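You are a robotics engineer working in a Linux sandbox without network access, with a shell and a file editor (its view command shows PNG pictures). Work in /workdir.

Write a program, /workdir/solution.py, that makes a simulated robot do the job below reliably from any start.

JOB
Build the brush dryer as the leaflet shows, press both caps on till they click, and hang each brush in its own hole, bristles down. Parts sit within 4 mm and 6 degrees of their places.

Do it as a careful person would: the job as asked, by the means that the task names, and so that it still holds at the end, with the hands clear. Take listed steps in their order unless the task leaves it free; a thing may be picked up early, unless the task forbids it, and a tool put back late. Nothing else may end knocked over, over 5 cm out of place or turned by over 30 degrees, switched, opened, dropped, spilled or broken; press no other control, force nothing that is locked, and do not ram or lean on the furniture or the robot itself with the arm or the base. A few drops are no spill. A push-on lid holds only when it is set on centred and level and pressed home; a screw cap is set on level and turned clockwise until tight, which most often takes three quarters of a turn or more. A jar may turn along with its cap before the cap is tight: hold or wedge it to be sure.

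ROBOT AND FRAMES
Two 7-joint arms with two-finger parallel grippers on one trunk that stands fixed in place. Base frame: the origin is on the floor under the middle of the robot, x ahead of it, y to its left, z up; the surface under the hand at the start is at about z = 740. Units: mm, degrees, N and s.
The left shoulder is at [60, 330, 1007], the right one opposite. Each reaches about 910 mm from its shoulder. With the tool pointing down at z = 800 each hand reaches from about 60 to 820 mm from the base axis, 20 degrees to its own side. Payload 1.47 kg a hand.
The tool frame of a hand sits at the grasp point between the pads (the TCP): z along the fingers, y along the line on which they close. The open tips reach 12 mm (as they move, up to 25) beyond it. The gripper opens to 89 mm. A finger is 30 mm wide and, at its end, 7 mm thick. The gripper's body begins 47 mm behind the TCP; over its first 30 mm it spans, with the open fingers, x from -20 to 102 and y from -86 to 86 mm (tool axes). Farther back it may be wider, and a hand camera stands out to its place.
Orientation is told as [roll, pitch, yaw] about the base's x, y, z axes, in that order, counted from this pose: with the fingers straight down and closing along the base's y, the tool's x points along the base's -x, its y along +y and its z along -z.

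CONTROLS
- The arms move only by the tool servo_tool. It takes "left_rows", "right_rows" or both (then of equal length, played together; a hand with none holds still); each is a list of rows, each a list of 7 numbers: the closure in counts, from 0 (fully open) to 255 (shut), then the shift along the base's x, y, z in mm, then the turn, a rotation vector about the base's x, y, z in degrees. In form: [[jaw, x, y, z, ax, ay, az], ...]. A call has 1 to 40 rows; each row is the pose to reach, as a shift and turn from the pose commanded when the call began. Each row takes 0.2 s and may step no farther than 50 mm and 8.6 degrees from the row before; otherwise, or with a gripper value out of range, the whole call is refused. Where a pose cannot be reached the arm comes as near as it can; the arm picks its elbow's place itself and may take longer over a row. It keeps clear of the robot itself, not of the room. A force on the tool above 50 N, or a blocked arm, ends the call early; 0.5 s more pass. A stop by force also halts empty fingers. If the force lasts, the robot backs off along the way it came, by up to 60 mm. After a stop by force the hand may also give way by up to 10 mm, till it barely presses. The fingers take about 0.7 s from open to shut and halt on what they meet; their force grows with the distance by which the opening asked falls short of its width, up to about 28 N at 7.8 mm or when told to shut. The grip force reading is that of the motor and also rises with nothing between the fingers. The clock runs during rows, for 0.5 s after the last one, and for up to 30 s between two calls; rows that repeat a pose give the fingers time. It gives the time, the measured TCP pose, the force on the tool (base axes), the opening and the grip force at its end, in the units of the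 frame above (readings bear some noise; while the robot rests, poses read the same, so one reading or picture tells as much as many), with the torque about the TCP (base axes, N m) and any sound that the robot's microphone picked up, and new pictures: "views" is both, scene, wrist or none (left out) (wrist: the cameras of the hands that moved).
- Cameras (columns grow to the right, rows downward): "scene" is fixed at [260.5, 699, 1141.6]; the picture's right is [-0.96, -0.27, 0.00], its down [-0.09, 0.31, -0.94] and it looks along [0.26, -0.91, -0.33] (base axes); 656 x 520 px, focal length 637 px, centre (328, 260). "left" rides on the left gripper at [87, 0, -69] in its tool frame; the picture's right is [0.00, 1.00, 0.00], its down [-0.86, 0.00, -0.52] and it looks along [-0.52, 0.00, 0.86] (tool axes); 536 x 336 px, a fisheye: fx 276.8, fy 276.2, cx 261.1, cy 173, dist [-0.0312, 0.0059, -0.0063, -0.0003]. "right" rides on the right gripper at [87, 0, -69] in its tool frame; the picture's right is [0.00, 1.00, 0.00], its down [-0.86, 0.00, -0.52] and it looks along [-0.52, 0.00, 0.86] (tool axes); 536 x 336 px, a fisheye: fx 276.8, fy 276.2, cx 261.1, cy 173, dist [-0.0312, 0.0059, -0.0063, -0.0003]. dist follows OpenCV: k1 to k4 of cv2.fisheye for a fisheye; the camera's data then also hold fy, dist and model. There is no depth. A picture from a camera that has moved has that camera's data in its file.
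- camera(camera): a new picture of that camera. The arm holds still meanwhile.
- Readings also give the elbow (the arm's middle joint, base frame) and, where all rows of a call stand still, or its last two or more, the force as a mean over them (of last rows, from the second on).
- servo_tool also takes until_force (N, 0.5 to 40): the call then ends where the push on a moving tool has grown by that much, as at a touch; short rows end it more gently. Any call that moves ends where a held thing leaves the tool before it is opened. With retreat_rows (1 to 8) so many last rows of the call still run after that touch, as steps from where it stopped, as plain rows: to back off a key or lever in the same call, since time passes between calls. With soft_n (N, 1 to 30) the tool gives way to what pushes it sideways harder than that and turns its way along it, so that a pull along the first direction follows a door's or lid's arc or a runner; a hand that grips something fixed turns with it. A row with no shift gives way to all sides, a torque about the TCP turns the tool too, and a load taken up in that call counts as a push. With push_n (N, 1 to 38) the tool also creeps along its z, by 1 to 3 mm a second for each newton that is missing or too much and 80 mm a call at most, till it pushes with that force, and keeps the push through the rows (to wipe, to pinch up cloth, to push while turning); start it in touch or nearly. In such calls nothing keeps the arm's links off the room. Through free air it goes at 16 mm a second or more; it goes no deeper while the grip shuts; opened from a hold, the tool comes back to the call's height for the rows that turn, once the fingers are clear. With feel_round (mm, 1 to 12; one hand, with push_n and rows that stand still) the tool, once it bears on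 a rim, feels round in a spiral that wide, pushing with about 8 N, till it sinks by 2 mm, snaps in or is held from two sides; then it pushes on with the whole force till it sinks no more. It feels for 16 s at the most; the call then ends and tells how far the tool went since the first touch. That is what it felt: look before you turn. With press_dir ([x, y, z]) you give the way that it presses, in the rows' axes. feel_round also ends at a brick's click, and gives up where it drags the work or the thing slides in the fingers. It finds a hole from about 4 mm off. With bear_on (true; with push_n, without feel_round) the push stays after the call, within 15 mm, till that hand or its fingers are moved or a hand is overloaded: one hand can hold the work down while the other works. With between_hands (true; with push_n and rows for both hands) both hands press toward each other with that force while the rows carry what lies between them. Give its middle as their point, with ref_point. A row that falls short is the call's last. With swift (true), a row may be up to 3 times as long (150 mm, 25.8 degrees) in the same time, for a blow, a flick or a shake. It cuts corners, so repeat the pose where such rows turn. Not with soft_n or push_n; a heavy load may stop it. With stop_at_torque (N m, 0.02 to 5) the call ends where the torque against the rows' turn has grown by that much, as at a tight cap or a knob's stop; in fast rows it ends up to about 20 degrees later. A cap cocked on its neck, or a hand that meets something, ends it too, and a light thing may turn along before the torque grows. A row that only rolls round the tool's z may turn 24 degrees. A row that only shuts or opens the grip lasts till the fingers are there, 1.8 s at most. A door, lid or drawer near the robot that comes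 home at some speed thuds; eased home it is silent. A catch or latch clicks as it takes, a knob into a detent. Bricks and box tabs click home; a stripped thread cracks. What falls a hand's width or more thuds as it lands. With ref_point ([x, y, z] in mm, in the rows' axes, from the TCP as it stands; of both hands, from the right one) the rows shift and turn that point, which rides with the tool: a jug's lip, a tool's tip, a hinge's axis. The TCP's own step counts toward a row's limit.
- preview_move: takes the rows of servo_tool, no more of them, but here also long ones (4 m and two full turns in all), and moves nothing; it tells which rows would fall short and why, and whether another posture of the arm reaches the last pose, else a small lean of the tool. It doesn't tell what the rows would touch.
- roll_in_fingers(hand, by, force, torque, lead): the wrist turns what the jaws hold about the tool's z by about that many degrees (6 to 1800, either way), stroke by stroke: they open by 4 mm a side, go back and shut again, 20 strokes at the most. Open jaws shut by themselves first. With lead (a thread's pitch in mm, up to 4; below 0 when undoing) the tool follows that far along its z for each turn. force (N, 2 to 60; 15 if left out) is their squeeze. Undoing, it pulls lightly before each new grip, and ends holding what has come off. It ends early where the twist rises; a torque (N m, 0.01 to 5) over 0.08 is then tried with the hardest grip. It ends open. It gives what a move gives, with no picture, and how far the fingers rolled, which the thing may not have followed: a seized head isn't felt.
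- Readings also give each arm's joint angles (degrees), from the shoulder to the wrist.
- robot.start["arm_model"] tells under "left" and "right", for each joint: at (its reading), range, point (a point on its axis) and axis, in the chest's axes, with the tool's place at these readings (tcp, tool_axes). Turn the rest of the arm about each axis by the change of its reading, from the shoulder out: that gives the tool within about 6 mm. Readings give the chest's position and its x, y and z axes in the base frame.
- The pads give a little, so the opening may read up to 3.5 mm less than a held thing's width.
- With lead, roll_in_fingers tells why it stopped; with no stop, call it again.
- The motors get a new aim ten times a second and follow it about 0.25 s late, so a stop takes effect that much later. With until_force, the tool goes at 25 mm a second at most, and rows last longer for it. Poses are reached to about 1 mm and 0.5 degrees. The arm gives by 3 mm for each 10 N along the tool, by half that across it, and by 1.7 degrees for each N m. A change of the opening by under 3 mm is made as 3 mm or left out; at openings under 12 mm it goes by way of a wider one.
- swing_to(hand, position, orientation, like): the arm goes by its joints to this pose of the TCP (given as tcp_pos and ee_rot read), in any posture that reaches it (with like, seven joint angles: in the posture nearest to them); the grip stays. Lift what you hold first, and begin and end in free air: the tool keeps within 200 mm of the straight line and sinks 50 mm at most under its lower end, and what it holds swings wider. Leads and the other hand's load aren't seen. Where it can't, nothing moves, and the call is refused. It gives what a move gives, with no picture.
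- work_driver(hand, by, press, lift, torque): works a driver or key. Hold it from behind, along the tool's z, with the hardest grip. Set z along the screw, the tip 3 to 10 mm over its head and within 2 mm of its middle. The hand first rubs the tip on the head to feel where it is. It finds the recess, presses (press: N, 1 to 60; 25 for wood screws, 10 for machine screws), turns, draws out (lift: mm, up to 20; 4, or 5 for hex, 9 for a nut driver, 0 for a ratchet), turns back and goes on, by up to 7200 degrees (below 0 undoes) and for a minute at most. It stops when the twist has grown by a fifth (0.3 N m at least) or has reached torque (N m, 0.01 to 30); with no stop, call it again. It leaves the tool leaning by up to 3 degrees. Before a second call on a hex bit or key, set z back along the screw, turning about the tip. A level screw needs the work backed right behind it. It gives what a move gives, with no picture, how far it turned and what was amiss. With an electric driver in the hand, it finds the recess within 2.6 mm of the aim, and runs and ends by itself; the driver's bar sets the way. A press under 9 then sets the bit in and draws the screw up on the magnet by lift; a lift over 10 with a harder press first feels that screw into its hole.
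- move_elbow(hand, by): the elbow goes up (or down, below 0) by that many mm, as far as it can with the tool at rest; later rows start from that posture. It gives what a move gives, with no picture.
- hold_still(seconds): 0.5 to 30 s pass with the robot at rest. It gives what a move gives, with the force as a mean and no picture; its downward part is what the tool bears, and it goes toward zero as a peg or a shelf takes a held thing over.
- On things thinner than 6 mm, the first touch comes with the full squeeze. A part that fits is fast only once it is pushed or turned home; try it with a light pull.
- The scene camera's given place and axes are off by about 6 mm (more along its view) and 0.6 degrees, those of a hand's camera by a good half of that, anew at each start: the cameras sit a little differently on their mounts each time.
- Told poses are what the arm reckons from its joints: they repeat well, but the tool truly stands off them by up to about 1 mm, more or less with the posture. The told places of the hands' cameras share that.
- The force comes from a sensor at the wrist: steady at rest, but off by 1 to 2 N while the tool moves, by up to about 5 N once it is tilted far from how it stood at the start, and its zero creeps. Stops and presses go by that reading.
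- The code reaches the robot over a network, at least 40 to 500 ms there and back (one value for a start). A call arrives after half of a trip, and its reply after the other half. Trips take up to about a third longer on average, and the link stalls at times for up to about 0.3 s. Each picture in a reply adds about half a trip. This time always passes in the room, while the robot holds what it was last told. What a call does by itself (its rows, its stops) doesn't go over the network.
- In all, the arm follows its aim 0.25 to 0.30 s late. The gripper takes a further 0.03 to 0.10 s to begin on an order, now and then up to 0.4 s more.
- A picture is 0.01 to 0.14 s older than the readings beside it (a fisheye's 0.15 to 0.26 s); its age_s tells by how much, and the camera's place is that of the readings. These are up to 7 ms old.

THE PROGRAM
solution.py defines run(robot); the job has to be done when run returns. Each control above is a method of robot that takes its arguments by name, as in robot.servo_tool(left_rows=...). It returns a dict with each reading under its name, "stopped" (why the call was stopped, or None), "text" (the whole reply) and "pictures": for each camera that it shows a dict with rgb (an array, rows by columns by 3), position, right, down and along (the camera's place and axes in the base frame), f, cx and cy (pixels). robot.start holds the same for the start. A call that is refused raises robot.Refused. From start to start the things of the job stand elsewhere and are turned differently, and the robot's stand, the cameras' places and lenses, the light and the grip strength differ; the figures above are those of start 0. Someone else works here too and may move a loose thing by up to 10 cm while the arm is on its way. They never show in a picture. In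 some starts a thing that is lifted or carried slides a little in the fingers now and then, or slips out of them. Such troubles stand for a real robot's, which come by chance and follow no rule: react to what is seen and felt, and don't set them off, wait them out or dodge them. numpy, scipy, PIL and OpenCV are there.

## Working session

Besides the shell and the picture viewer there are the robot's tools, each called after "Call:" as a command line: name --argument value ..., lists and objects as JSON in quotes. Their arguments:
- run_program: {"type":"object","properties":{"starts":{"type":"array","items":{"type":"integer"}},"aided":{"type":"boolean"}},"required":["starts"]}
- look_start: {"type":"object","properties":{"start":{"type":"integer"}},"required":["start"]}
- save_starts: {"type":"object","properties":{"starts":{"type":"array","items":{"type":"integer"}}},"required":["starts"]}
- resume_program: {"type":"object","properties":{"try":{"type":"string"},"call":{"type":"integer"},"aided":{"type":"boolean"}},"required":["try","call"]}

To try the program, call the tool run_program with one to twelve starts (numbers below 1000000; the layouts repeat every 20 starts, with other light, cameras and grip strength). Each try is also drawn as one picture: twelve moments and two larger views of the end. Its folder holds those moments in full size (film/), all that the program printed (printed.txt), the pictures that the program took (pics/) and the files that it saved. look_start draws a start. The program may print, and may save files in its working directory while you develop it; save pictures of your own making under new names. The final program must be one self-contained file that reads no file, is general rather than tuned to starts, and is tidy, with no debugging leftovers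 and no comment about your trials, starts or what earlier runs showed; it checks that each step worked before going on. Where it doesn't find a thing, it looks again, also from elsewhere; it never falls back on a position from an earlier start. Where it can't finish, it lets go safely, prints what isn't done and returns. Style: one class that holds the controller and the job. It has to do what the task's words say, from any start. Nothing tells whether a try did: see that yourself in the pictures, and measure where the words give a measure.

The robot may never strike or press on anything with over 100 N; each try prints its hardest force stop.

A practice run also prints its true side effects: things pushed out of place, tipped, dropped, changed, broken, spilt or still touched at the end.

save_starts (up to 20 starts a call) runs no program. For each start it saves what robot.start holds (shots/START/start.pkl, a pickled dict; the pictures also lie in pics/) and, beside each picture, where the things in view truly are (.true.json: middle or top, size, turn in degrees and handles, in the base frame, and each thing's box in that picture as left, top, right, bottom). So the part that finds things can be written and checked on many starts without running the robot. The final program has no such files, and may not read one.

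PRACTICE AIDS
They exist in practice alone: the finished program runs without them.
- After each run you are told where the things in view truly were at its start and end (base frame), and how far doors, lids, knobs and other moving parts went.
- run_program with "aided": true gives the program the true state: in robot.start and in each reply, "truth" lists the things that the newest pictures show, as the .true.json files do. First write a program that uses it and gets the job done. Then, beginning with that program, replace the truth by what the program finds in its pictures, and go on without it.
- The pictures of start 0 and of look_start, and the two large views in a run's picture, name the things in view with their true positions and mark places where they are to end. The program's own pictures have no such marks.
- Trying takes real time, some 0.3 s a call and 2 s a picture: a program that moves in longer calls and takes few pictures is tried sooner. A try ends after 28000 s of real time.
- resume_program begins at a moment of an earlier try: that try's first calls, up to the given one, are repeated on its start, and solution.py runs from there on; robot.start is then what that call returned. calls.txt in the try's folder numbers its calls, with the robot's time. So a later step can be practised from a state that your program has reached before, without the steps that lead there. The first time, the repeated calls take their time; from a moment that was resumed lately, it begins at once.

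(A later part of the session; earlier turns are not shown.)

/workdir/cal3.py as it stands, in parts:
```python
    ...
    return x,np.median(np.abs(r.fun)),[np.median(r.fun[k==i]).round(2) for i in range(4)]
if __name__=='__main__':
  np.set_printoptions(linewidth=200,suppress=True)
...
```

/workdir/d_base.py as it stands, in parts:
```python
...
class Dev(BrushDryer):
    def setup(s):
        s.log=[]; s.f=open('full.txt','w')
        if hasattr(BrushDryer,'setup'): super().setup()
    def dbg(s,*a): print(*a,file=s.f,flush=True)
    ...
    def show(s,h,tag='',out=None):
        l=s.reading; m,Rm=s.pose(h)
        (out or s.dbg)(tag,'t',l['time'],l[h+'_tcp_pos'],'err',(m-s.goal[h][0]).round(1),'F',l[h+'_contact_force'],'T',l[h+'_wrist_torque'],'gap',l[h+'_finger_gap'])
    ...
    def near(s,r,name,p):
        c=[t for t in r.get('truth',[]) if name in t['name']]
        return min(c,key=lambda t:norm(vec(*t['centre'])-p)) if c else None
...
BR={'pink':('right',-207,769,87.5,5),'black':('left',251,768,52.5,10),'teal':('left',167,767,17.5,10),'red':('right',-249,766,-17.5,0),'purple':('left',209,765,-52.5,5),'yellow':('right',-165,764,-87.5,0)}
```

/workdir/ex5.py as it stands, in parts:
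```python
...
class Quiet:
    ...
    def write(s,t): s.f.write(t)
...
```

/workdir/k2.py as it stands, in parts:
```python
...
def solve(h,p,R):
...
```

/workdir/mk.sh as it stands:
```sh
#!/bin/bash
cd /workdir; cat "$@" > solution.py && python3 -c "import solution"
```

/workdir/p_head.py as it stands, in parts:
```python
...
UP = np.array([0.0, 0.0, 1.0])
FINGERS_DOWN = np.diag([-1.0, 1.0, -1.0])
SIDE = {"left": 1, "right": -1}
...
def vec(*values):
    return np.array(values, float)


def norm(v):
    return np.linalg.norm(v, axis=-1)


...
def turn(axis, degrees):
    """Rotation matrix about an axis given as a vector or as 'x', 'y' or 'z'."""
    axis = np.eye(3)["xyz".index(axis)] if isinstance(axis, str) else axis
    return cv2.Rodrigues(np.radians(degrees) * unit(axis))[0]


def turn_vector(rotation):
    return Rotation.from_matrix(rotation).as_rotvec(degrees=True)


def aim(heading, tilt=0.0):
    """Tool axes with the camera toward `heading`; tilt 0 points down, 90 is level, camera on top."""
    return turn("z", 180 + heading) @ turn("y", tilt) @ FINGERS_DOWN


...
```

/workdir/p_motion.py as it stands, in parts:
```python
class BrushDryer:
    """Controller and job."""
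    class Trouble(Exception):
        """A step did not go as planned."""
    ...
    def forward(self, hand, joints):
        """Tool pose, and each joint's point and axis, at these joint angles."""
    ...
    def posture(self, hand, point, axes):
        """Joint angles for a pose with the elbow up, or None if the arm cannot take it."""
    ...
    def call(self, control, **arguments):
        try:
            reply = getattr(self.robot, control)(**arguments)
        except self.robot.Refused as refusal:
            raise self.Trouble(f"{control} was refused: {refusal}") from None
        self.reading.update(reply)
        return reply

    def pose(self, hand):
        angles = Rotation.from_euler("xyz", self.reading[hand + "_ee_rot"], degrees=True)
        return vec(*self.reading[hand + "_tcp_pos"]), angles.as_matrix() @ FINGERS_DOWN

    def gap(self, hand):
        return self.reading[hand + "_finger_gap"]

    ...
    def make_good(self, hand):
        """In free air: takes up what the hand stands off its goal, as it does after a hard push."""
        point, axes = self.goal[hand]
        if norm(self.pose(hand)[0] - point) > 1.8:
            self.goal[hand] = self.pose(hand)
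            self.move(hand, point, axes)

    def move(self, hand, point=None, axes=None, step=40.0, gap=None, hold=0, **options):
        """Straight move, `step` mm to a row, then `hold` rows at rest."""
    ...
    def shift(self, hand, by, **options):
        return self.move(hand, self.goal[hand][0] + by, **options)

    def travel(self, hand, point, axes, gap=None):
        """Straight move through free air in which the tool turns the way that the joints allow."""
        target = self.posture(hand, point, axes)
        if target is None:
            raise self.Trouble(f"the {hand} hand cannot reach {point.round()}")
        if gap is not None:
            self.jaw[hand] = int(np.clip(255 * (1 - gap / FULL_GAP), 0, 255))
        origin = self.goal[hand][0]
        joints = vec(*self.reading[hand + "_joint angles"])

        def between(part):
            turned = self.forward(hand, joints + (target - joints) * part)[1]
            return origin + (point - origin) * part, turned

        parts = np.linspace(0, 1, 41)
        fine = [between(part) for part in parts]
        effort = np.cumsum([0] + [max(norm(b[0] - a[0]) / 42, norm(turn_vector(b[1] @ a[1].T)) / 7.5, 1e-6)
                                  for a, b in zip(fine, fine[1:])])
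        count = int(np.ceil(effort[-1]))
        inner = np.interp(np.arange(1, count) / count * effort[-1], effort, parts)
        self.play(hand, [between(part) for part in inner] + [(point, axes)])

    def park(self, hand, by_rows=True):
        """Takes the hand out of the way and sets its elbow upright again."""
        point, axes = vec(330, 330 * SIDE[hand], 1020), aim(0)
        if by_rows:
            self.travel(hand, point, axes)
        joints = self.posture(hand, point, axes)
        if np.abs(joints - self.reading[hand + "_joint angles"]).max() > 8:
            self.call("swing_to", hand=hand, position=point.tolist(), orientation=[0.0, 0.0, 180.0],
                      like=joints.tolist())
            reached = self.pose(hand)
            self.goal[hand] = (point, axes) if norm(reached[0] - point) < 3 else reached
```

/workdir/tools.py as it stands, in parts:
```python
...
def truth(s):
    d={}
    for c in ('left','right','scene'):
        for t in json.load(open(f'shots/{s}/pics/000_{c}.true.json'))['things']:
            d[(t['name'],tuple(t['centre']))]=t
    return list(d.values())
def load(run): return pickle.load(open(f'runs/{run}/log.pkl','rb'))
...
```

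View /workdir/runs/015_start7/film.png

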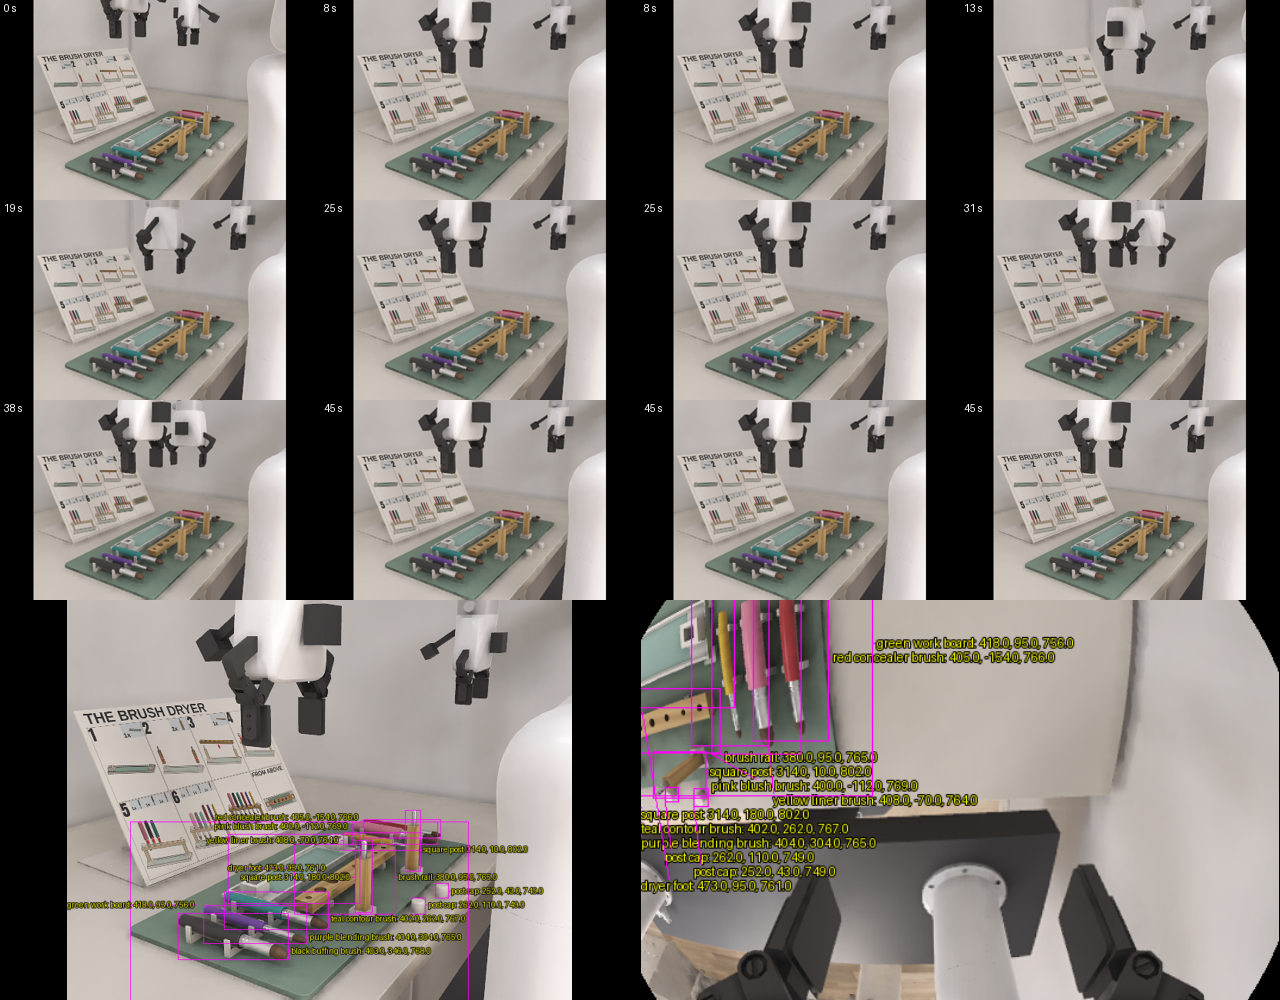

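```bash
cd /workdir && cat > solution.py <<'E'
def run(robot):
    s=robot.start
    for k,v in s.items():
        if k.startswith('right'): print(k,v)
    print(s['text'][-400:])
E
```

```text
(no output)
```

Call:
resume_program --try "015_start7" --call 25

```text
start 7: the program ran to its end; ended at 45 s after 0 calls; force stops 0; side effects: none; picture: runs/016_start7/film.png
truly, at the start (base frame, mm): brush rail middle [380.0, 95.0, 765.0], turned -90.0 degrees; square post middle [314.0, 180.0, 802.0], turned -90.0 degrees; square post middle [314.0, 10.0, 802.0], turned -90.0 degrees; pink blush brush middle [400.0, -112.0, 769.0], turned -90.0 degrees; black buffing brush middle [403.0, 346.0, 768.0], turned -90.0 degrees; teal contour brush middle [402.0, 262.0, 767.0], turned -90.0 degrees; red concealer brush middle [405.0, -154.0, 766.0], turned -90.0 degrees; purple blending brush middle [404.0, 304.0, 765.0], turned -90.0 degrees; yellow liner brush middle [408.0, -70.0, 764.0], turned -90.0 degrees; post cap middle [262.0, 110.0, 749.0], turned 108.0 degrees; post cap middle [252.0, 43.0, 749.0], turned 129.0 degrees; dryer foot middle [473.0, 95.0, 761.0], turned -90.0 degrees; green work board middle [418.0, 95.0, 756.0], turned -90.0 degrees; dryer leaflet middle [726.0, 48.0, 873.0], turned -94.0 degrees
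truly, at the end (base frame, mm): brush rail middle [380.0, 95.0, 765.0], turned -90.0 degrees; square post middle [314.0, 180.0, 802.0], turned -90.0 degrees; square post middle [314.0, 10.0, 802.0], turned -90.0 degrees; pink blush brush middle [400.0, -112.0, 769.0], turned -90.0 degrees; black buffing brush middle [403.0, 346.0, 768.0], turned -90.0 degrees; teal contour brush middle [402.0, 262.0, 767.0], turned -90.0 degrees; red concealer brush middle [405.0, -154.0, 766.0], turned -90.0 degrees; purple blending brush middle [404.0, 304.0, 765.0], turned -90.0 degrees; yellow liner brush middle [408.0, -70.0, 764.0], turned -90.0 degrees; post cap middle [262.0, 110.0, 749.0], turned 108.0 degrees; post cap middle [252.0, 43.0, 749.0], turned 129.0 degrees; green work board middle [418.0, 95.0, 756.0], turned -90.0 degrees; dryer foot middle [473.0, 95.0, 761.0], turned -90.0 degrees
right_tcp_pos [329.0, -298.7, 1015.7]
right_ee_rot [3.3, 0.9, 179.0]
right_contact_force [0.2, 0.0, 0.0]
right_wrist_torque [0.01, 0.02, 0.0]
right_finger_gap 88.8
right_gripper_force 0.2
right_joint angles [28.3, -43.8, -13.9, 144.2, -13.2, 79.2, 21.8]
right_elbow [-80.1, -420.0, 1254.1]
right joints allow a turn about the tool's z of [260.0, -270.0]
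44.2, -13.2, 79.2, 21.8]
right_elbow: [-80.1, -420.0, 1254.1]
right joints allow a turn about the tool's z of: [260.0, -270.0]
the right forearm leant on something, up to 18 N
chest position: [0.2, 0.5, 1007.1]
chest axes: [[1.0, 0.0, -0.0002], [0.0, 1.0, -0.0005], [0.0002, 0.0005, 1.0]]
stops so far: 1
stopped in row 11 (right hand): the arm was blocked; the commanded pose is now the measured one
```

```bash
cd /workdir && cat > t2.py <<'E'
import pickle,numpy as np
from tools import load
src=open('p_head.py').read()+open('p_motion.py').read()+"\n    def setup(s): pass\n"
exec(src)
np.set_printoptions(linewidth=200,suppress=True,precision=1)
class R: start=pickle.load(open('shots/7/start.pkl','rb'))
b=BrushDryer(R)
def follow(h,q,path,W=np.ones(7)):
    q=q.copy()
    for p,A in path:
        for _ in range(4):
            r,ra,P,D=b.forward(h,q)
            e=np.r_[p-r,300*np.radians(turn_vector(A@ra.T))]
            J=np.vstack([np.cross(D,r-P).T,300*D.T])
            q=q+np.degrees(W*(J.T@np.linalg.solve((J*W)@J.T+10*np.eye(6),e)))
    return q
def sim(h,a,pt,ax):
    b.reading.update(a); b.goal[h]=b.pose(h)
    out=[]
    b.play=lambda hand,path,**k: out.extend(path)
    b.travel(h,pt,ax)
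    return follow(h,vec(*a[h+'_joint angles']),out)
L=load('015_start7')
for a,c in zip(L[3:],L[4:]):
    h=a['cam']
    if c['cam']!=h: continue
    b.reading.update(c['read']); pt,ax=b.pose(h)
    print(h,sim(h,a['read'],pt,ax),vec(*c['read'][h+'_joint angles']))
q=sim('right',L[-1]['read'],vec(330,-330,1020),aim(0)); print(q,b.forward('right',q)[2][3])
print(R.start['arm_model']['right'])
E
python t2.py
```

```text
left [ 34.9 -22.6  -6.7 135.2  -2.6  67.3 -60.3] [ 34.2 -22.5  -6.1 135.2  -2.4  67.2 -60.5]
left [ 19.5 -22.7   6.9 135.3   2.9  67.1  24.8] [ 18.8 -22.7   7.6 135.3   3.2  67.1  24.6]
left [  3.5 -24.3  20.9 135.2   9.1  67.8 109.4] [  2.9 -24.3  21.4 135.1   9.3  67.9 109.2]
left [ 28.4 -39.   22.2 155.1  -6.6  45.1  52. ] [ 29.  -38.9  21.7 155.   -7.1  45.1  52.4]
right [ 27.6   0.8  20.6 112.2  -0.4  67.1 -41.5] [ 27.9   0.8  20.3 112.1  -0.4  67.2 -41.4]
right [ 28.4   0.6  19.8 112.5   0.   67.   48.1] [ 28.1   0.6  20.1 112.6   0.   66.9  48.1]
right [ 28.5   0.6  19.6 112.5   0.1  66.9 138.1] [ 28.1   0.6  19.9 112.5   0.   66.9 138.2]
right [ 37.7  -1.3  29.4 122.3 -28.7  52.4  83.7] [ 37.4  -1.4  29.7 122.4 -28.6  52.4  83.6]
[ 26.  -44.9 -18.8 143.2 -13.4  80.4  14.6] [ -87.  -420.4 1249.7]
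{'at': [42.74, -7.56, -13.1, 112.61, -1.78, 74.69, -149.86], 'range': [[-175.0, 175.0], [-116.0, 118.0], [-175.0, 175.0], [-3.0, 181.0], [-175.0, 175.0], [-95.0, 178.0], [-175.0, 175.0]], 'point': [[60.0, -330.0, 0.0], [60.0, -330.0, 0.0], [31.7, -356.2, 290.5], [77.0, -330.5, 297.2], [381.4, -156.1, 281.9], [381.4, -156.1, 281.9], [447.2, -117.8, 185.0]], 'axis': [[0.0, 0.0, 1.0], [-0.6787, 0.7345, 0.0], [-0.0966, -0.0893, 0.9913], [-0.4959, 0.8679, 0.0298], [0.8338, 0.4855, -0.2627], [-0.5032, 0.8642, -0.0001], [0.0012, 0.0006, -1.0]], 'slides': [False, False, False, False, False, False, False], 'tcp': [447.4, -117.7, 35.2], 'tool_axes': [[-1.0, -0.0013, -0.0012], [-0.0013, 1.0, 0.0006], [0.0012, 0.0006, -1.0]]}
```

```bash
cd /workdir
python - <<'E'
import re
s=open('p_motion.py').read()
s=s.replace("point, axes = vec(330, 330 * SIDE[hand], 1020), aim(0)","point, axes = vec(430, self.middle[1] + 330 * SIDE[hand], 1020), aim(0)")
open('p_motion.py','w').write(s)
E
cat > e3.py <<'E'
exec_marker=None
class Exp(Dev):
    def inhand(s,h,name,tag):
        r=s.pic(h,tag); m,Rm=s.pose(h); t=s.near(r,name,m)
        if t is None: s.say(tag,'not seen'); return None
        return (vec(*t['centre'])-m)@Rm,t
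    def cmp(s,tag,a,b):
        if a is None or b is None: return vec(0,0,0)
        d=b[0]-a[0]
        if np.abs(d).max()>1.7: s.say('SLID',tag,d.round(0),'tilt',b[1]['tilt']); return d
        return 0*d
    def peck(s,h,q,depth,tag,rim):
        for k,o in enumerate([(0,0),(1,0),(-1,0),(0,1),(0,-1),(1,1),(-1,-1),(1,-1),(-1,1)]):
            s.move(h,q+vec(*o,0)*1.2,step=5); s.shift(h,-UP*depth,step=2.5,until_force=8)
            if s.pose(h)[0][2]<rim: break
            s.shift(h,UP*(q[2]-s.goal[h][0][2]))
        s.show(h,tag+' in')
        if k: s.say(tag,'pecks',k)
    def guard(s,h,name,f,*a):
        s.t0=s.reading['time']
        try: f(h,*a)
        except s.Trouble as e:
            s.say('TROUBLE',name,round(s.reading['time']-s.t0,1),str(e)[30:110],'gap',s.gap(h),'at',(s.pose(h)[0]-[s.bx,s.by,0]).round())
            s.call('hold_still',seconds=2); r=s.pic('scene','dropped'); s.say([((vec(*t['centre'])-[s.bx,s.by,0]).round(),t['yaw'],t['tilt']) for t in r['truth'] if name in t['name']])
            s.move(h,gap=60); s.shift(h,UP*(1020-s.goal[h][0][2])); s.park(h)
            for dy in (0,200):
                s.travel(h,vec(s.bx-40,s.by+dy*SIDE[h],1000),aim(0,20),gap=88); s.pic(h,'dropped')
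            s.park(h); return False
        return True
    def check(s,t,p,tag):
        if np.abs(vec(*t['centre'])[:2]-p[:2]).max()>2.5: s.say('MOVED',tag,(vec(*t['centre'])-p).round(),t['yaw'],t['tilt']); raise s.Trouble(' '*30+'moved')
    def post(s,h,sg):
        bx,by,fx,D=s.bx,s.by,s.bx+55,aim(0)
        p=vec(bx-104,by+85*sg,822)
        s.travel(h,vec(fx,by+118*sg,920),D,gap=60); s.move(h,vec(fx,by+118*sg,860)); r=s.pic(h,'socket look'); s.shift(h,UP*40)
        s.check(s.near(r,'foot',p),vec(fx,by,761),'foot')
        s.move(h,p+UP*78); r=s.pic(h,'post look'); s.check(s.near(r,'square post',p),p,'post')
        s.move(h,p,step=20,gap=40); s.move(h,gap=0,hold=3); a=s.inhand(h,'square post','post gripped'); s.t0=s.reading['time']
        s.shift(h,UP*38,step=15)
        q=vec(fx,by+118*sg,860); s.move(h,q); d=s.cmp('post',a,s.inhand(h,'square post','post above'))
        s.peck(h,q-D@d,42,'post',840)
        s.move(h,gap=36,hold=2); s.shift(h,UP*80); s.pic(h,'post set'); s.park(h)
    def rail(s,h):
        bx,by,fx=s.bx,s.by,s.bx+55; R=aim(-90*SIDE[h]); p=vec(bx-38,by,778)
        s.travel(h,vec(bx-20,by,960),aim(0,25),gap=60); s.pic(h,'pins look')
        s.travel(h,p+UP*150,R); s.pic(h,'rail high'); s.move(h,p+UP*70); r=s.pic(h,'rail look'); s.check(s.near(r,'brush rail',p),p,'rail')
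        s.move(h,p,step=20,gap=46); s.move(h,gap=0,hold=3); a=s.inhand(h,'brush rail','rail gripped'); s.t0=s.reading['time']
        s.shift(h,UP*120,step=25); q=vec(fx,by,893); s.move(h,q); d=s.cmp('rail',a,s.inhand(h,'brush rail','rail above'))
        s.peck(h,q-R@d,45,'rail',866)
        s.move(h,gap=46,hold=2); s.shift(h,UP*80); s.pic(h,'rail set'); s.park(h)
    def cap(s,h,sg,c):
        D=aim(0); pin=vec(s.bx+55,s.by+118*sg,0)
        s.travel(h,pin+UP*930,D,gap=60); s.pic(h,'pin look')
        s.travel(h,vec(c[0],c[1],930),D); r=s.pic(h,'cap high')
        for k in range(3):
            s.move(h,vec(c[0],c[1],830)); r=s.pic(h,'cap look')
            t=s.near(r,'post cap',c); d=vec(*t['centre'])-c; c=vec(*t['centre'])
            if norm(d)<2: break
            s.say('MOVED cap',d,t['tilt']); s.shift(h,UP*50)
        if t['tilt']>45:
            s.say('lying',t['yaw'])
            for az in (90,-90):
                s.travel(h,vec(c[0],c[1],850),aim(az)); s.pic(h,'lying look')
            s.travel(h,vec(c[0],c[1],850),D); s.move(h,c+vec(6,0,20),gap=34); s.move(h,gap=0,hold=3); s.pic(h,'lying gripped'); s.move(h,gap=34,hold=2)
            s.move(h,vec(c[0],c[1],950)); s.park(h); return
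        s.move(h,c+UP*20.5,step=20,gap=34); s.move(h,gap=0,hold=3); a=s.inhand(h,'post cap','cap gripped'); s.t0=s.reading['time']
        if s.gap(h)<15: raise s.Trouble(' '*30+'missed cap')
        s.move(h,vec(c[0],c[1],815),step=25); s.move(h,pin+vec(-70,0,815)); s.move(h,pin+vec(-70,0,902)); q=pin+UP*902; s.move(h,q); d=s.cmp('cap',a,s.inhand(h,'post cap','cap above'))
        s.peck(h,q-D@d,30,'cap',887+d[2])
        s.move(h,gap=30,hold=2); s.shift(h,UP*25); s.pic(h,'cap rests'); s.move(h,gap=0,hold=2)
        s.shift(h,-UP*25,step=2,until_force=4); s.show(h,'on cap')
        for f in (15,23,31,38):
            s.move(h,hold=7,push_n=f); s.show(h,'pushed')
            if 'snap' in s.reading['text']: s.dbg('snap at',f); break
        else: s.say('no snap')
        s.move(h,pin+UP*960,D); s.make_good(h); s.move(h,pin+UP*930,gap=60); s.pic(h,'cap set'); s.park(h)
    def brush(s,h,n):
        bx,by,fx,D=s.bx,s.by,s.bx+55,aim(0); h,y,z,hy,az=BR[n]; sg=SIDE[h]
        roll={'teal':-15,'yellow':15}.get(n,0); R=turn('x',roll)@D; g=vec(bx+11,by+y,z); p=g-16*R[:,2]
        s.travel(h,p-R[:,2]*200,R,gap=50); s.move(h,p-R[:,2]*100); r=s.pic(h,n+' look'); t=s.near(r,n,g)
        s.check(t,vec(bx+CX[n],by+y,z),n)
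        s.move(h,p,step=20,gap=34); s.move(h,gap=0,hold=3); a=s.inhand(h,n,n+' gripped'); s.t0=s.reading['time']
        s.shift(h,-R[:,2]*40,step=15); s.move(h,vec(bx,by+sg*235,840),aim(sg*DELTA))
        s.move(h,vec(bx-10,by+sg*225,920),aim(sg*DELTA,90))
        R=aim(az,90); hole=vec(fx,by+hy,852)
        s.move(h,hole+vec(-65,0,68),R); s.cmp(n+' standoff',a,s.inhand(h,n,n+' standoff'))
        s.move(h,hole+vec(-65,0,130))
        q=hole+UP*130-16*R[:,2]; s.move(h,q); d=s.cmp(n,a,s.inhand(h,n,n+' above'))
        q=q-R@d; s.move(h,q); s.shift(h,-UP*95,step=3,until_force=4); s.show(h,n+' ins')
        if s.pose(h)[0][2]>905+abs(d[0]): s.say(n,'high',s.pose(h)[0]); s.cmp(n+' jam',a,s.inhand(h,n,n+' jam'))
        s.move(h,gap=s.gap(h)+7,hold=2); s.shift(h,-R[:,2]*40,step=10); s.pic(h,n+' set')
        s.shift(h,vec(-20,0,130)); s.park(h)
    def job(s):
        T=s.robot.start['truth']; bx,by,_=[t for t in T if 'board' in t['name']][0]['centre']; bx+=.4; s.bx,s.by=bx,by; D=aim(0); s.middle=vec(bx,by)
        for c in ('left','right','scene'): s.log.append(dict(tag='start',cam=c,pic=s.robot.start['pictures'][c],read={},truth=T))
        for h in SIDE: s.park(h,False)
        for h,sg in SIDE.items():
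            for dx,dy,z,az,tilt in ((-20,250,980,0,20),(-40,70,990,-90*sg,0),(-40,70,930,0,0),(-40,70,990,90*sg,0),(-40,0,980,0,25)):
                s.travel(h,vec(bx+dx,by+dy*sg,z),aim(az,tilt)); T=T+s.pic(h,'survey')['truth']
            s.park(h)
        caps=[]
        for t in T[::-1]:
            if 'cap' in t['name'] and all(norm(vec(*t['centre'])-c)>10 for c in caps): caps.append(vec(*t['centre']))
        caps=sorted(caps[:2],key=lambda c:-c[1])
        for h,sg in SIDE.items():
            if not s.guard(h,'square post',s.post,sg): return
        if not s.guard('left' if by>0 else 'right','brush rail',s.rail): return
        for (h,sg),c in zip(SIDE.items(),caps): s.guard(h,'post cap',s.cap,sg,c)
        for n in BR: s.guard(BR[n][0],n,s.brush,n)
        s.travel('left',vec(bx-90,by+60,1000),aim(0,45))
        for k in range(3): s.call('hold_still',seconds=1); s.pic('left','end')
        s.park('left')
DELTA=20
CX=dict(pink=-18,black=-15,teal=-16,red=-13,purple=-14,yellow=-10)
E
cat > dry.py <<'E'
import pickle,sys,os,numpy as np
from tools import truth
src=open('solution.py').read(); exec(src)
class Fake:
    class Refused(Exception): pass
    def __init__(f,st):
        f.start=pickle.load(open(f'shots/{st}/start.pkl','rb')); f.T=truth(st); f.start['truth']=f.T
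        f.k=BrushDryer.__new__(BrushDryer); f.k.robot=f
        f.q={h:vec(*f.start[h+'_joint angles']) for h in SIDE}; f.tr=[]; f.tag='start'; f.bad=[]
    def rep(f):
        r=dict(stopped=None,text='snap',time=0,truth=f.T,pictures={c:None for c in('left','right','scene')})
        for h in SIDE:
            p,A,P,D=f.k.forward(h,f.q[h]); r[h+'_tcp_pos']=p.tolist(); r[h+'_ee_rot']=Rotation.from_matrix(A@FINGERS_DOWN).as_euler('xyz',degrees=True).tolist(); r[h+'_joint angles']=f.q[h].tolist(); r[h+'_finger_gap']=18
        return r
    def note(f,h,dq):
        p,A,P,D=f.k.forward(h,f.q[h]); f.tr.append((h,f.tag,f.q[h].copy(),P[3],p,A,dq))
    def servo_tool(f,left_rows=None,right_rows=None,**k):
        h='left' if left_rows else 'right'; p0,A0,_,_=f.k.forward(h,f.q[h]); lim=np.array(f.start['arm_model'][h]['range'])
        for row in left_rows or right_rows:
            p=p0+row[1:4]; w=vec(*row[4:]); A=turn(w,norm(w))@A0; q=f.q[h]; q0=q.copy()
            for _ in range(8):
                r,ra,P,D=f.k.forward(h,q); e=np.r_[p-r,300*np.radians(turn_vector(A@ra.T))]
                if norm(e)<.02: break
                J=np.vstack([np.cross(D,r-P).T,300*D.T]); d=np.degrees(J.T@np.linalg.solve(J@J.T+10*np.eye(6),e)); q=np.clip(q+d*min(1,8/np.abs(d).max()),lim[:,0],lim[:,1])
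            f.q[h]=q; f.note(h,np.abs(q-q0).max())
        return f.rep()
    def swing_to(f,hand,position,orientation,like): f.q[hand]=vec(*like); return f.rep()
    def camera(f,camera): return f.rep()
    def hold_still(f,seconds): return f.rep()
class Dry(Exp):
    def say(s,*a):
        if 'TROUBLE' in str(a[0]) or 'Traceback' in str(a[0]): print('   ',s.robot.tag,*a)
    def pic(s,h,tag=''): s.robot.tag=tag; return s.robot.rep()
    def cmp(s,*a): return vec(0,0,0)
    def check(s,*a): pass
    def go(s): s.job()
if __name__=='__main__':
  os.makedirs('/tmp/dry',exist_ok=True)
  for st in map(int,sys.argv[1:]):
    f=Fake(st); e=Dry(f); e.go(); tr=f.tr
    R=[t for t in tr if t[0]=='right']; a=min(R,key=lambda t:t[3][1]); b=min(tr,key=lambda t:t[3][0]); c=max(tr,key=lambda t:t[6])
    lim=np.array(f.start['arm_model']['left']['range']); mg=lambda t:np.minimum(t[2]-lim[:,0],lim[:,1]-t[2]); d=min(tr,key=lambda t:mg(t).min())
    print(st,e.middle,f'elbow y {a[3][1]-e.by:.0f} ({a[1]}) x {b[3][0]:.0f} ({b[1]}) dq {c[6]:.0f} ({c[1]}) margin {mg(d).min():.0f} j{mg(d).argmin()+1} ({d[1]})')
    pickle.dump((e.middle,tr),open(f'/tmp/dry/{st}.pkl','wb'))
E
./mk.sh p_head.py p_motion.py d_base.py e3.py; time (python dry.py 0 1 2 3 4 5 6 7 8 9 > /tmp/a.txt & python dry.py 10 11 12 13 14 15 16 17 18 19 >/tmp/b.txt; wait); cat /tmp/a.txt /tmp/b.txt
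```

```text
0 [518.4 -55. ] elbow y -313 (yellow set) x -0 (end) dq 26 (pink gripped) margin 5 j7 (yellow above)
1 [468.4 -55. ] elbow y -495 (red set) x -162 (pink set) dq 36 (red gripped) margin 3 j7 (red gripped)
2 [568.4  45. ] elbow y -477 (yellow set) x -41 (end) dq 27 (teal gripped) margin 6 j7 (yellow above)
3 [568.4  -5. ] elbow y -412 (yellow set) x -15 (end) dq 23 (yellow gripped) margin 5 j7 (yellow above)
4 [468.4 -55. ] elbow y -495 (red set) x -163 (pink set) dq 36 (red gripped) margin 3 j7 (red gripped)
5 [ 618.4 -105. ] elbow y -305 (red set) x 4 (red set) dq 51 (yellow gripped) margin 0 j7 (yellow gripped)
6 [518.4  45. ] elbow y -429 (yellow set) x -84 (yellow set) dq 25 (purple gripped) margin 9 j7 (teal gripped)
7 [418.4  95. ] elbow y -624 (pink set) x -204 (black set) dq 28 (pink set) margin 0 j4 (black gripped)
8 [518.4 -55. ] elbow y -308 (yellow set) x -22 (pin look) dq 26 (pink gripped) margin 6 j7 (yellow above)
9 [568.4  45. ] elbow y -478 (yellow set) x -41 (end) dq 27 (teal gripped) margin 6 j7 (yellow above)
10 [568.4  -5. ] elbow y -412 (yellow set) x -15 (end) dq 23 (yellow gripped) margin 5 j7 (yellow above)
11 [468.4 -55. ] elbow y -495 (red set) x -162 (pink set) dq 36 (red gripped) margin 3 j7 (red gripped)
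12 [518.4 -55. ] elbow y -311 (yellow set) x -0 (end) dq 26 (pink gripped) margin 5 j7 (yellow above)
13 [518.4  95. ] elbow y -489 (yellow set) x -106 (yellow set) dq 33 (black gripped) margin 6 j7 (teal gripped)
14 [468.4 -55. ] elbow y -495 (red set) x -163 (pink set) dq 36 (red gripped) margin 3 j7 (red gripped)
15 [468.4  -5. ] elbow y -358 (survey) x -94 (yellow set) dq 20 (black gripped) margin 11 j7 (yellow gripped)
16 [518.4  45. ] elbow y -430 (yellow set) x -84 (yellow set) dq 25 (black gripped) margin 9 j7 (teal gripped)
17 [468.4  -5. ] elbow y -579 (pink set) x -94 (yellow set) dq 23 (pink gripped) margin 11 j7 (yellow gripped)
18 [468.4  -5. ] elbow y -371 (cap look) x -94 (yellow set) dq 21 (black set) margin 11 j7 (yellow gripped)
19 [568.4  45. ] elbow y -478 (yellow set) x -41 (end) dq 27 (teal gripped) margin 6 j7 (yellow above)
real	0m29.459s
user	0m58.010s
sys	0m0.176s
```

```bash
cd /workdir && python - <<'E'
s=open('p_motion.py').read()
i=s.index("    def travel(")
s=s[:i]+'''    def travel(self, hand, point, axes, gap=None):
        """Straight way through free air in short swings, which keep the elbow up and the wrist unwound."""
        target = self.posture(hand, point, axes)
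        if target is None:
            raise self.Trouble(f"the {hand} hand cannot reach {point.round()}")
        if gap is not None and abs(gap - self.gap(hand)) > 3:
            self.move(hand, gap=gap)
        origin = self.goal[hand][0]
        joints = vec(*self.reading[hand + "_joint angles"])
        count = int(np.ceil(max(norm(point - origin) / 160, np.abs(target - joints)[:6].max() / 40)))
        for part in np.arange(1, count + 1) / count:
            like = joints + (target - joints) * part
            place = origin + (point - origin) * part
            turned = axes if part == 1 else self.forward(hand, like)[1]
            angles = Rotation.from_matrix(turned @ FINGERS_DOWN).as_euler("xyz", degrees=True)
            stopped = self.call("swing_to", hand=hand, position=place.tolist(), orientation=angles.tolist(),
                                like=like.tolist())["stopped"]
            if stopped or norm(self.pose(hand)[0] - place) > 5:
                self.goal[hand] = self.pose(hand)
                raise self.Trouble(f"the {hand} hand did not arrive ({stopped or 'out of reach'})")
            self.goal[hand] = place, turned

    def park(self, hand, by_rows=True):
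        self.travel(hand, vec(430, self.middle[1] + 330 * SIDE[hand], 1020), aim(0))
'''
open('p_motion.py','w').write(s)
s=open('e3.py').read()
a=s.index("        s.shift(h,-R[:,2]*40,step=15)"); b=s.index("        q=hole+UP*130")
s=s[:a]+'''        s.shift(h,-R[:,2]*40,step=15); s.move(h,vec(bx-10,by+sg*225,880),D); s.robot.tag=n+' carry'
        R=aim(az,90); hole=vec(fx,by+hy,852)
        s.travel(h,hole+vec(-65,0,130),R); s.cmp(n+' standoff',a,s.inhand(h,n,n+' standoff'))
'''+s[b:]
s=s.replace("s.shift(h,vec(-20,0,130)); s.park(h)","s.shift(h,vec(-10,0,110)); s.robot.tag=n+' back'; s.park(h)")
open('e3.py','w').write(s)
s=open('dry.py').read()
s=s.replace("    def swing_to(f,hand,position,orientation,like): f.q[hand]=vec(*like); return f.rep()\n",'''    def swing_to(f,hand,position,orientation,like):
        h=hand; q=vec(*like); p=vec(*position); A=Rotation.from_euler('xyz',orientation,degrees=True).as_matrix()@FINGERS_DOWN; lim=np.array(f.start['arm_model'][h]['range'])
        for _ in range(20):
            r,ra,P,D=f.k.forward(h,q); e=np.r_[p-r,300*np.radians(turn_vector(A@ra.T))]
            if norm(e)<.02: break
            J=np.vstack([np.cross(D,r-P).T,300*D.T]); d=np.degrees(J.T@np.linalg.solve(J@J.T+10*np.eye(6),e)); q=np.clip(q+d*min(1,8/np.abs(d).max()),lim[:,0],lim[:,1])
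        q0=f.q[h]
        for t in np.linspace(0,1,6)[1:]: f.q[h]=q0+(q-q0)*t; f.note(h,0)
        return f.rep()
''')
s=s.replace("    pickle.dump((e.middle","""    HP=np.array([(x,y,z) for x in(-15,15) for y in(-25,25) for z in(25,0,-25)]+[(x,y,z) for x in(-38,0,38) for y in (-70,-35,0,35,70) for z in(-47,-77,-110)]+[(x,y,z) for x in(60,105) for y in(-20,20) for z in(-50,-90)]+[(x,y,z) for x in(-65,45) for y in(-45,0,45) for z in(-150,-200,-250)],float)
    BP=np.array([(x,0,16) for x in np.linspace(-112,55,8)])
    def clear(t):
        W=t[4]+(np.vstack([HP,BP]) if 'carry' in t[1] else HP)@t[5].T-[*e.middle,0]
        box=lambda lo,hi: norm(np.maximum(np.maximum(vec(*lo)-W,W-vec(*hi)),0)).min()
        return min(box((40,-132,0),(70,132,870)),box((43,-20,0),(67,100,952)),box((-140,-280,0),(140,280,785)))
    g=min([t for t in tr if 'carry' in t[1]],key=clear); k=min([t for t in tr if 'back' in t[1]],key=clear); print(f'     clear {clear(g):.0f} ({g[1]}) {clear(k):.0f} ({k[1]})')
    pickle.dump((e.middle""")
open('dry.py','w').write(s)
E
cat > dry.sh <<'E'
python dry.py 0 1 2 3 5 6 > /tmp/a.txt & python dry.py 7 8 13 15 17 18 >/tmp/b.txt; wait; cat /tmp/a.txt /tmp/b.txt
E
./mk.sh p_head.py p_motion.py d_base.py e3.py; sh dry.sh
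```

```text
0 [518.4 -55. ] elbow y -287 (survey) x -2 (start) dq 12 (yellow gripped) margin 3 j7 (yellow above)
     clear 0 (purple carry) 35 (purple back)
1 [468.4 -55. ] elbow y -357 (pin look) x -52 (pin look) dq 14 (teal gripped) margin 2 j7 (yellow above)
     clear 0 (purple carry) 33 (teal back)
2 [568.4  45. ] elbow y -457 (start) x -8 (end) dq 10 (cap gripped) margin 11 j7 (yellow above)
     clear 0 (purple carry) 35 (purple back)
3 [568.4  -5. ] elbow y -493 (start) x -24 (start) dq 10 (rail gripped) margin 7 j7 (yellow above)
     clear 0 (purple carry) 35 (purple back)
5 [ 618.4 -105. ] elbow y -240 (purple back) x 4 (start) dq 17 (cap gripped) margin 2 j7 (yellow above)
     clear 2 (purple carry) 35 (purple back)
6 [518.4  45. ] elbow y -486 (start) x -26 (end) dq 12 (yellow gripped) margin 10 j7 (yellow above)
     clear 0 (purple carry) 35 (purple back)
7 [418.4  95. ] elbow y -482 (survey) x -101 (start) dq 15 (yellow gripped) margin 5 j7 (black above)
     clear 0 (purple carry) 28 (purple back)
8 [518.4 -55. ] elbow y -440 (start) x -25 (start) dq 12 (yellow gripped) margin 3 j7 (yellow above)
     clear 0 (purple carry) 35 (purple back)
13 [518.4  95. ] elbow y -501 (start) x -48 (yellow back) dq 11 (teal gripped) margin 8 j7 (black above)
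     clear 0 (purple carry) 35 (purple back)
15 [468.4  -5. ] elbow y -476 (start) x -32 (survey) dq 14 (yellow gripped) margin 5 j7 (yellow above)
     clear 0 (purple carry) 34 (purple back)
17 [468.4  -5. ] elbow y -451 (start) x -32 (survey) dq 14 (yellow gripped) margin 5 j7 (yellow above)
     clear 0 (purple carry) 34 (purple back)
18 [468.4  -5. ] elbow y -447 (start) x -64 (lying gripped) dq 14 (yellow gripped) margin 5 j7 (yellow above)
     clear 0 (purple carry) 34 (purple back)<string>:235: UserWarning: Gimbal lock detected. Setting third angle to zero since it is not possible to uniquely determine all angles.
<string>:105: UserWarning: Gimbal lock detected. Setting third angle to zero since it is not possible to uniquely determine all angles.
<string>:218: UserWarning: Gimbal lock detected. Setting third angle to zero since it is not possible to uniquely determine all angles.
<string>:235: UserWarning: Gimbal lock detected. Setting third angle to zero since it is not possible to uniquely determine all angles.
<string>:105: UserWarning: Gimbal lock detected. Setting third angle to zero since it is not possible to uniquely determine all angles.
<string>:218: UserWarning: Gimbal lock detected. Setting third angle to zero since it is not possible to uniquely determine all angles.
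```

```bash
cd /workdir && python - <<'E'
s=open('p_head.py').read()
s=s.replace('''def aim(heading''','''def roll_pitch_yaw(axes):
    """The robot's three angles for these tool axes; also right where the tool is level."""
    rotation = axes @ FINGERS_DOWN
    roll = np.degrees(np.arctan2(rotation[2, 1], rotation[2, 2]))
    rest = rotation @ turn("x", -roll)
    return [float(roll), *np.degrees(np.arctan2([-rest[2, 0], -rest[0, 1]], [rest[2, 2], rest[1, 1]])).tolist()]


def aim(heading''')
open('p_head.py','w').write(s)
s=open('p_motion.py').read()
s=s.replace('''            angles = Rotation.from_matrix(turned @ FINGERS_DOWN).as_euler("xyz", degrees=True)
''','').replace("orientation=angles.tolist()","orientation=roll_pitch_yaw(turned)")
open('p_motion.py','w').write(s)
s=open('dry.py').read()
s=s.replace("Rotation.from_matrix(A@FINGERS_DOWN).as_euler('xyz',degrees=True).tolist()","roll_pitch_yaw(A)")
open('dry.py','w').write(s)
E
./mk.sh p_head.py p_motion.py d_base.py e3.py
cat > t3.py <<'E'
from dry import *
HP=np.array([(x,y,z) for x in(-15,15) for y in(-25,25) for z in(25,0,-25)]+[(x,y,z) for x in(-38,0,38) for y in (-70,-35,0,35,70) for z in(-47,-77,-110)]+[(x,y,z) for x in(60,105) for y in(-20,20) for z in(-50,-90)]+[(x,y,z) for x in(-65,45) for y in(-45,0,45) for z in(-150,-200,-250)]+[(x,0,16) for x in np.linspace(-112,55,8)],float)
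def clear(t,mid):
    W=t[4]+HP@t[5].T-[*mid,0]
    box=lambda lo,hi: norm(np.maximum(np.maximum(vec(*lo)-W,W-vec(*hi)),0)).min()
    return min(box((40,-132,0),(70,132,870)),box((43,-60,0),(67,100,952)),box((-140,-280,0),(140,280,785)))
f=Fake(0); e=Dry(f)
for dx0,dy0,z0,dx1,z1 in ((-10,225,880,-10,982),(-10,225,930,-10,982),(-40,225,880,-10,982),(-40,250,880,-20,982),(-40,250,900,-30,982),(-10,260,900,-20,982),(-10,260,870,-20,930)):
    out=[]
    for bx,by in((418,95),(518,95),(468,-55),(618,-105),(568,45)):
        w=[]
        for n in ('pink','black','purple','yellow'):
            h,y,z,hy,az=BR[n]; sg=SIDE[h]; p=vec(bx+dx0,by+dy0*sg,z0); f.q[h]=e.posture(h,p,aim(0)); e.reading.update(f.rep()); e.goal[h]=p,aim(0); f.tr=[]
            try: e.travel(h,vec(bx+dx1,by+hy,z1),aim(az,90)); w.append(min(clear(t,(bx,by)) for t in f.tr))
            except e.Trouble: w.append(-1)
        out.append(' '.join('%2.0f'%a for a in w))
    print((dx0,dy0,z0,dx1,z1),' | '.join(out))
E
python t3.py
```

```text
(-10, 225, 880, -10, 982)  6  8  0 30 |  9  6  0 30 |  6 10  0 21 | 11 10  2 17 |  9  8  0 23
(-10, 225, 930, -10, 982) 14  5  8 30 | 14  6  7 30 |  8 14 13 22 |  8 14 14 21 | 12  7 11 29
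(-40, 225, 880, -10, 982) 10 16  8 31 | 13 17 10 31 | 12 16 10 30 | 18 18 11 29 | 16 18 13 29
(-40, 250, 880, -20, 982) 20 21  7 38 | 22 26 14 38 | 20 22 15 37 | 26 25 16 36 | 23 27 18 37
(-40, 250, 900, -30, 982) 27 30 19 46 | 30 31 24 46 | 28 31 21 45 | 35 33 24 42 | 31 32 25 46
(-10, 260, 900, -20, 982) 16 11 12 37 | 17 12 11 37 | 14 18  9 33 | 14 17 15 26 | 18 13 13 36
(-10, 260, 870, -20, 930)  4  2  0 30 |  5  4  1 31 |  5 13  5 21 |  7 13  7 15 |  5  6  4 27
```

```bash
cd /workdir && sed -i "s/vec(bx-10,by+sg\*225,880),D)/vec(bx-35,by+sg*250,900),D)/; s/s.travel(h,hole+vec(-65,0,130),R)/s.travel(h,hole+vec(-80,0,130),R)/" e3.py && ./mk.sh p_head.py p_motion.py d_base.py e3.py; sh dry.sh 2>&1 | cut -c1-150
```

```text
0 [518.4 -55. ] elbow y -287 (survey) x -2 (start) dq 9 (yellow set) margin 3 j7 (yellow above)
     clear 17 (purple carry) 35 (purple back)
1 [468.4 -55. ] elbow y -357 (pin look) x -52 (pin look) dq 10 (yellow set) margin 2 j7 (yellow above)
     clear 16 (purple carry) 33 (teal back)
2 [568.4  45. ] elbow y -457 (start) x -8 (yellow back) dq 10 (cap gripped) margin 11 j7 (yellow above)
     clear 21 (purple carry) 35 (purple back)
3 [568.4  -5. ] elbow y -493 (start) x -24 (start) dq 10 (rail gripped) margin 7 j7 (yellow above)
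     clear 20 (purple carry) 35 (purple back)
5 [ 618.4 -105. ] elbow y -240 (purple back) x 4 (start) dq 17 (cap gripped) margin 2 j7 (yellow above)
     clear 20 (purple carry) 35 (purple back)
6 [518.4  45. ] elbow y -486 (start) x -26 (yellow back) dq 8 (cap gripped) margin 10 j7 (yellow above)
     clear 20 (purple carry) 35 (purple back)
7 [418.4  95. ] elbow y -482 (survey) x -101 (start) dq 11 (yellow gripped) margin 5 j7 (black above)
     clear 19 (purple carry) 28 (purple back)
8 [518.4 -55. ] elbow y -440 (start) x -25 (start) dq 9 (yellow set) margin 3 j7 (yellow above)
     clear 17 (purple carry) 35 (purple back)
13 [518.4  95. ] elbow y -501 (start) x -48 (yellow back) dq 9 (cap gripped) margin 8 j7 (black above)
     clear 21 (purple carry) 35 (purple back)
15 [468.4  -5. ] elbow y -476 (start) x -32 (survey) dq 9 (yellow gripped) margin 5 j7 (yellow above)
     clear 17 (purple carry) 34 (purple back)
17 [468.4  -5. ] elbow y -451 (start) x -32 (survey) dq 9 (yellow gripped) margin 5 j7 (yellow above)
     clear 17 (purple carry) 34 (purple back)
18 [468.4  -5. ] elbow y -447 (start) x -64 (lying gripped) dq 10 (lying gripped) margin 5 j7 (yellow above)
     clear 17 (purple carry) 34 (purple back)
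```

Call:
run_program --starts '[27,25]' --aided true

```text
start 27: the program ran to its end; ended at 296 s after 235 calls; force stops 0; side effects: none; picture: runs/017_start27/film.png
truly, at the start (base frame, mm): brush rail middle [380.0, 95.0, 765.0], turned -90.0 degrees; square post middle [314.0, 180.0, 802.0], turned -90.0 degrees; square post middle [314.0, 10.0, 802.0], turned -90.0 degrees; pink blush brush middle [400.0, -112.0, 769.0], turned -90.0 degrees; black buffing brush middle [403.0, 346.0, 768.0], turned -90.0 degrees; teal contour brush middle [402.0, 262.0, 767.0], turned -90.0 degrees; red concealer brush middle [405.0, -154.0, 766.0], turned -90.0 degrees; purple blending brush middle [404.0, 304.0, 765.0], turned -90.0 degrees; yellow liner brush middle [408.0, -70.0, 764.0], turned -90.0 degrees; post cap middle [262.0, 111.0, 749.0], turned 108.0 degrees; post cap middle [252.0, 43.0, 749.0], turned 129.0 degrees; dryer foot middle [473.0, 95.0, 761.0], turned -90.0 degrees; green work board middle [418.0, 95.0, 756.0], turned -90.0 degrees; dryer leaflet middle [726.0, 48.0, 873.0], turned -94.0 degrees
truly, at the end (base frame, mm): brush rail middle [474.0, 95.0, 845.0], turned -90.0 degrees; square post middle [473.0, 213.0, 808.0], turned -90.0 degrees; square post middle [473.0, -23.0, 808.0], turned -90.0 degrees; pink blush brush middle [474.0, 183.0, 866.0], turned -93.0 degrees; black buffing brush middle [473.0, 148.0, 869.0], turned -89.0 degrees; teal contour brush middle [473.0, 112.0, 868.0], turned -74.0 degrees; red concealer brush middle [405.0, -154.0, 766.0], turned -90.0 degrees; purple blending brush middle [404.0, 304.0, 765.0], turned -90.0 degrees; yellow liner brush middle [408.0, -70.0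, 764.0], turned -90.0 degrees; post cap middle [473.0, 213.0, 861.0], turned 108.0 degrees; post cap middle [473.0, -23.0, 861.0], turned 129.0 degrees; dryer foot middle [473.0, 95.0, 761.0], turned -90.0 degrees; green work board middle [418.0, 95.0, 756.0], turned -90.0 degrees; dryer leaflet middle [726.0, 48.0, 873.0], turned -94.0 degrees
TROUBLE teal 20.7 out of reach) gap 25.0 at [ -10.    8. 1005.]
[(array([ 55.,  17., 868.]), -74.0, 0)]
k(h)
                      ~~~~~~~^^^^^^^^^^^^^^^^^^^^^^^^^^^^^
  File "solution.py", line 168, in shift
    return self.move(hand, self.goal[hand][0] + by, **options)
           ~~~~~~~~~^^^^^^^^^^^^^^^^^^^^^^^^^^^^^^^^^^^^^^^^^^
  File "solution.py", line 165, in move
    return self.play(hand, path + path[-1:] * hold, **options)
           ~~~~~~~~~^^^^^^^^^^^^^^^^^^^^^^^^^^^^^^^^^^^^^^^^^^
  File "solution.py", line 145, in play
    raise self.Trouble(f"the {hand} hand did not arrive ({stopped or 'out of reach'})")
<run_path>.BrushDryer.Trouble: the left hand did not arrive (out of reach)

start 25: the program ran to its end; ended at 480 s after 337 calls; force stops 0; side effects: none; picture: runs/017_start25/film.png
truly, at the start (base frame, mm): brush rail middle [580.0, -105.0, 765.0], turned -90.0 degrees; square post middle [514.0, -20.0, 802.0], turned -90.0 degrees; square post middle [514.0, -190.0, 802.0], turned -90.0 degrees; pink blush brush middle [600.0, -312.0, 769.0], turned -90.0 degrees; black buffing brush middle [603.0, 146.0, 768.0], turned -90.0 degrees; teal contour brush middle [602.0, 62.0, 767.0], turned -90.0 degrees; red concealer brush middle [605.0, -354.0, 766.0], turned -90.0 degrees; purple blending brush middle [604.0, 104.0, 765.0], turned -90.0 degrees; yellow liner brush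 middle [608.0, -270.0, 764.0], turned -90.0 degrees; post cap middle [453.0, -253.0, 749.0], turned -105.0 degrees; post cap middle [482.0, 66.0, 756.0], turned 40.0 degrees; green work board middle [618.0, -105.0, 756.0], turned -90.0 degrees
truly, at the end (base frame, mm): brush rail middle [669.0, -105.0, 845.0], turned -90.0 degrees; square post middle [670.0, 12.0, 809.0], turned -90.0 degrees; square post middle [671.0, -223.0, 809.0], turned -90.0 degrees; pink blush brush middle [667.0, -18.0, 867.0], turned -144.0 degrees; black buffing brush middle [664.0, -51.0, 874.0], turned -101.0 degrees; teal contour brush middle [666.0, -86.0, 869.0], turned -89.0 degrees; red concealer brush middle [666.0, -121.0, 871.0], turned -124.0 degrees; purple blending brush middle [666.0, -157.0, 870.0], turned 65.0 degrees; yellow liner brush middle [665.0, -192.0, 874.0], turned -119.0 degrees; post cap middle [669.0, -223.0, 861.0], turned -105.0 degrees; post cap middle [668.0, 12.0, 861.0], turned 40.0 degrees
SLID teal standoff [-0. -2. -0.] tilt 0
```

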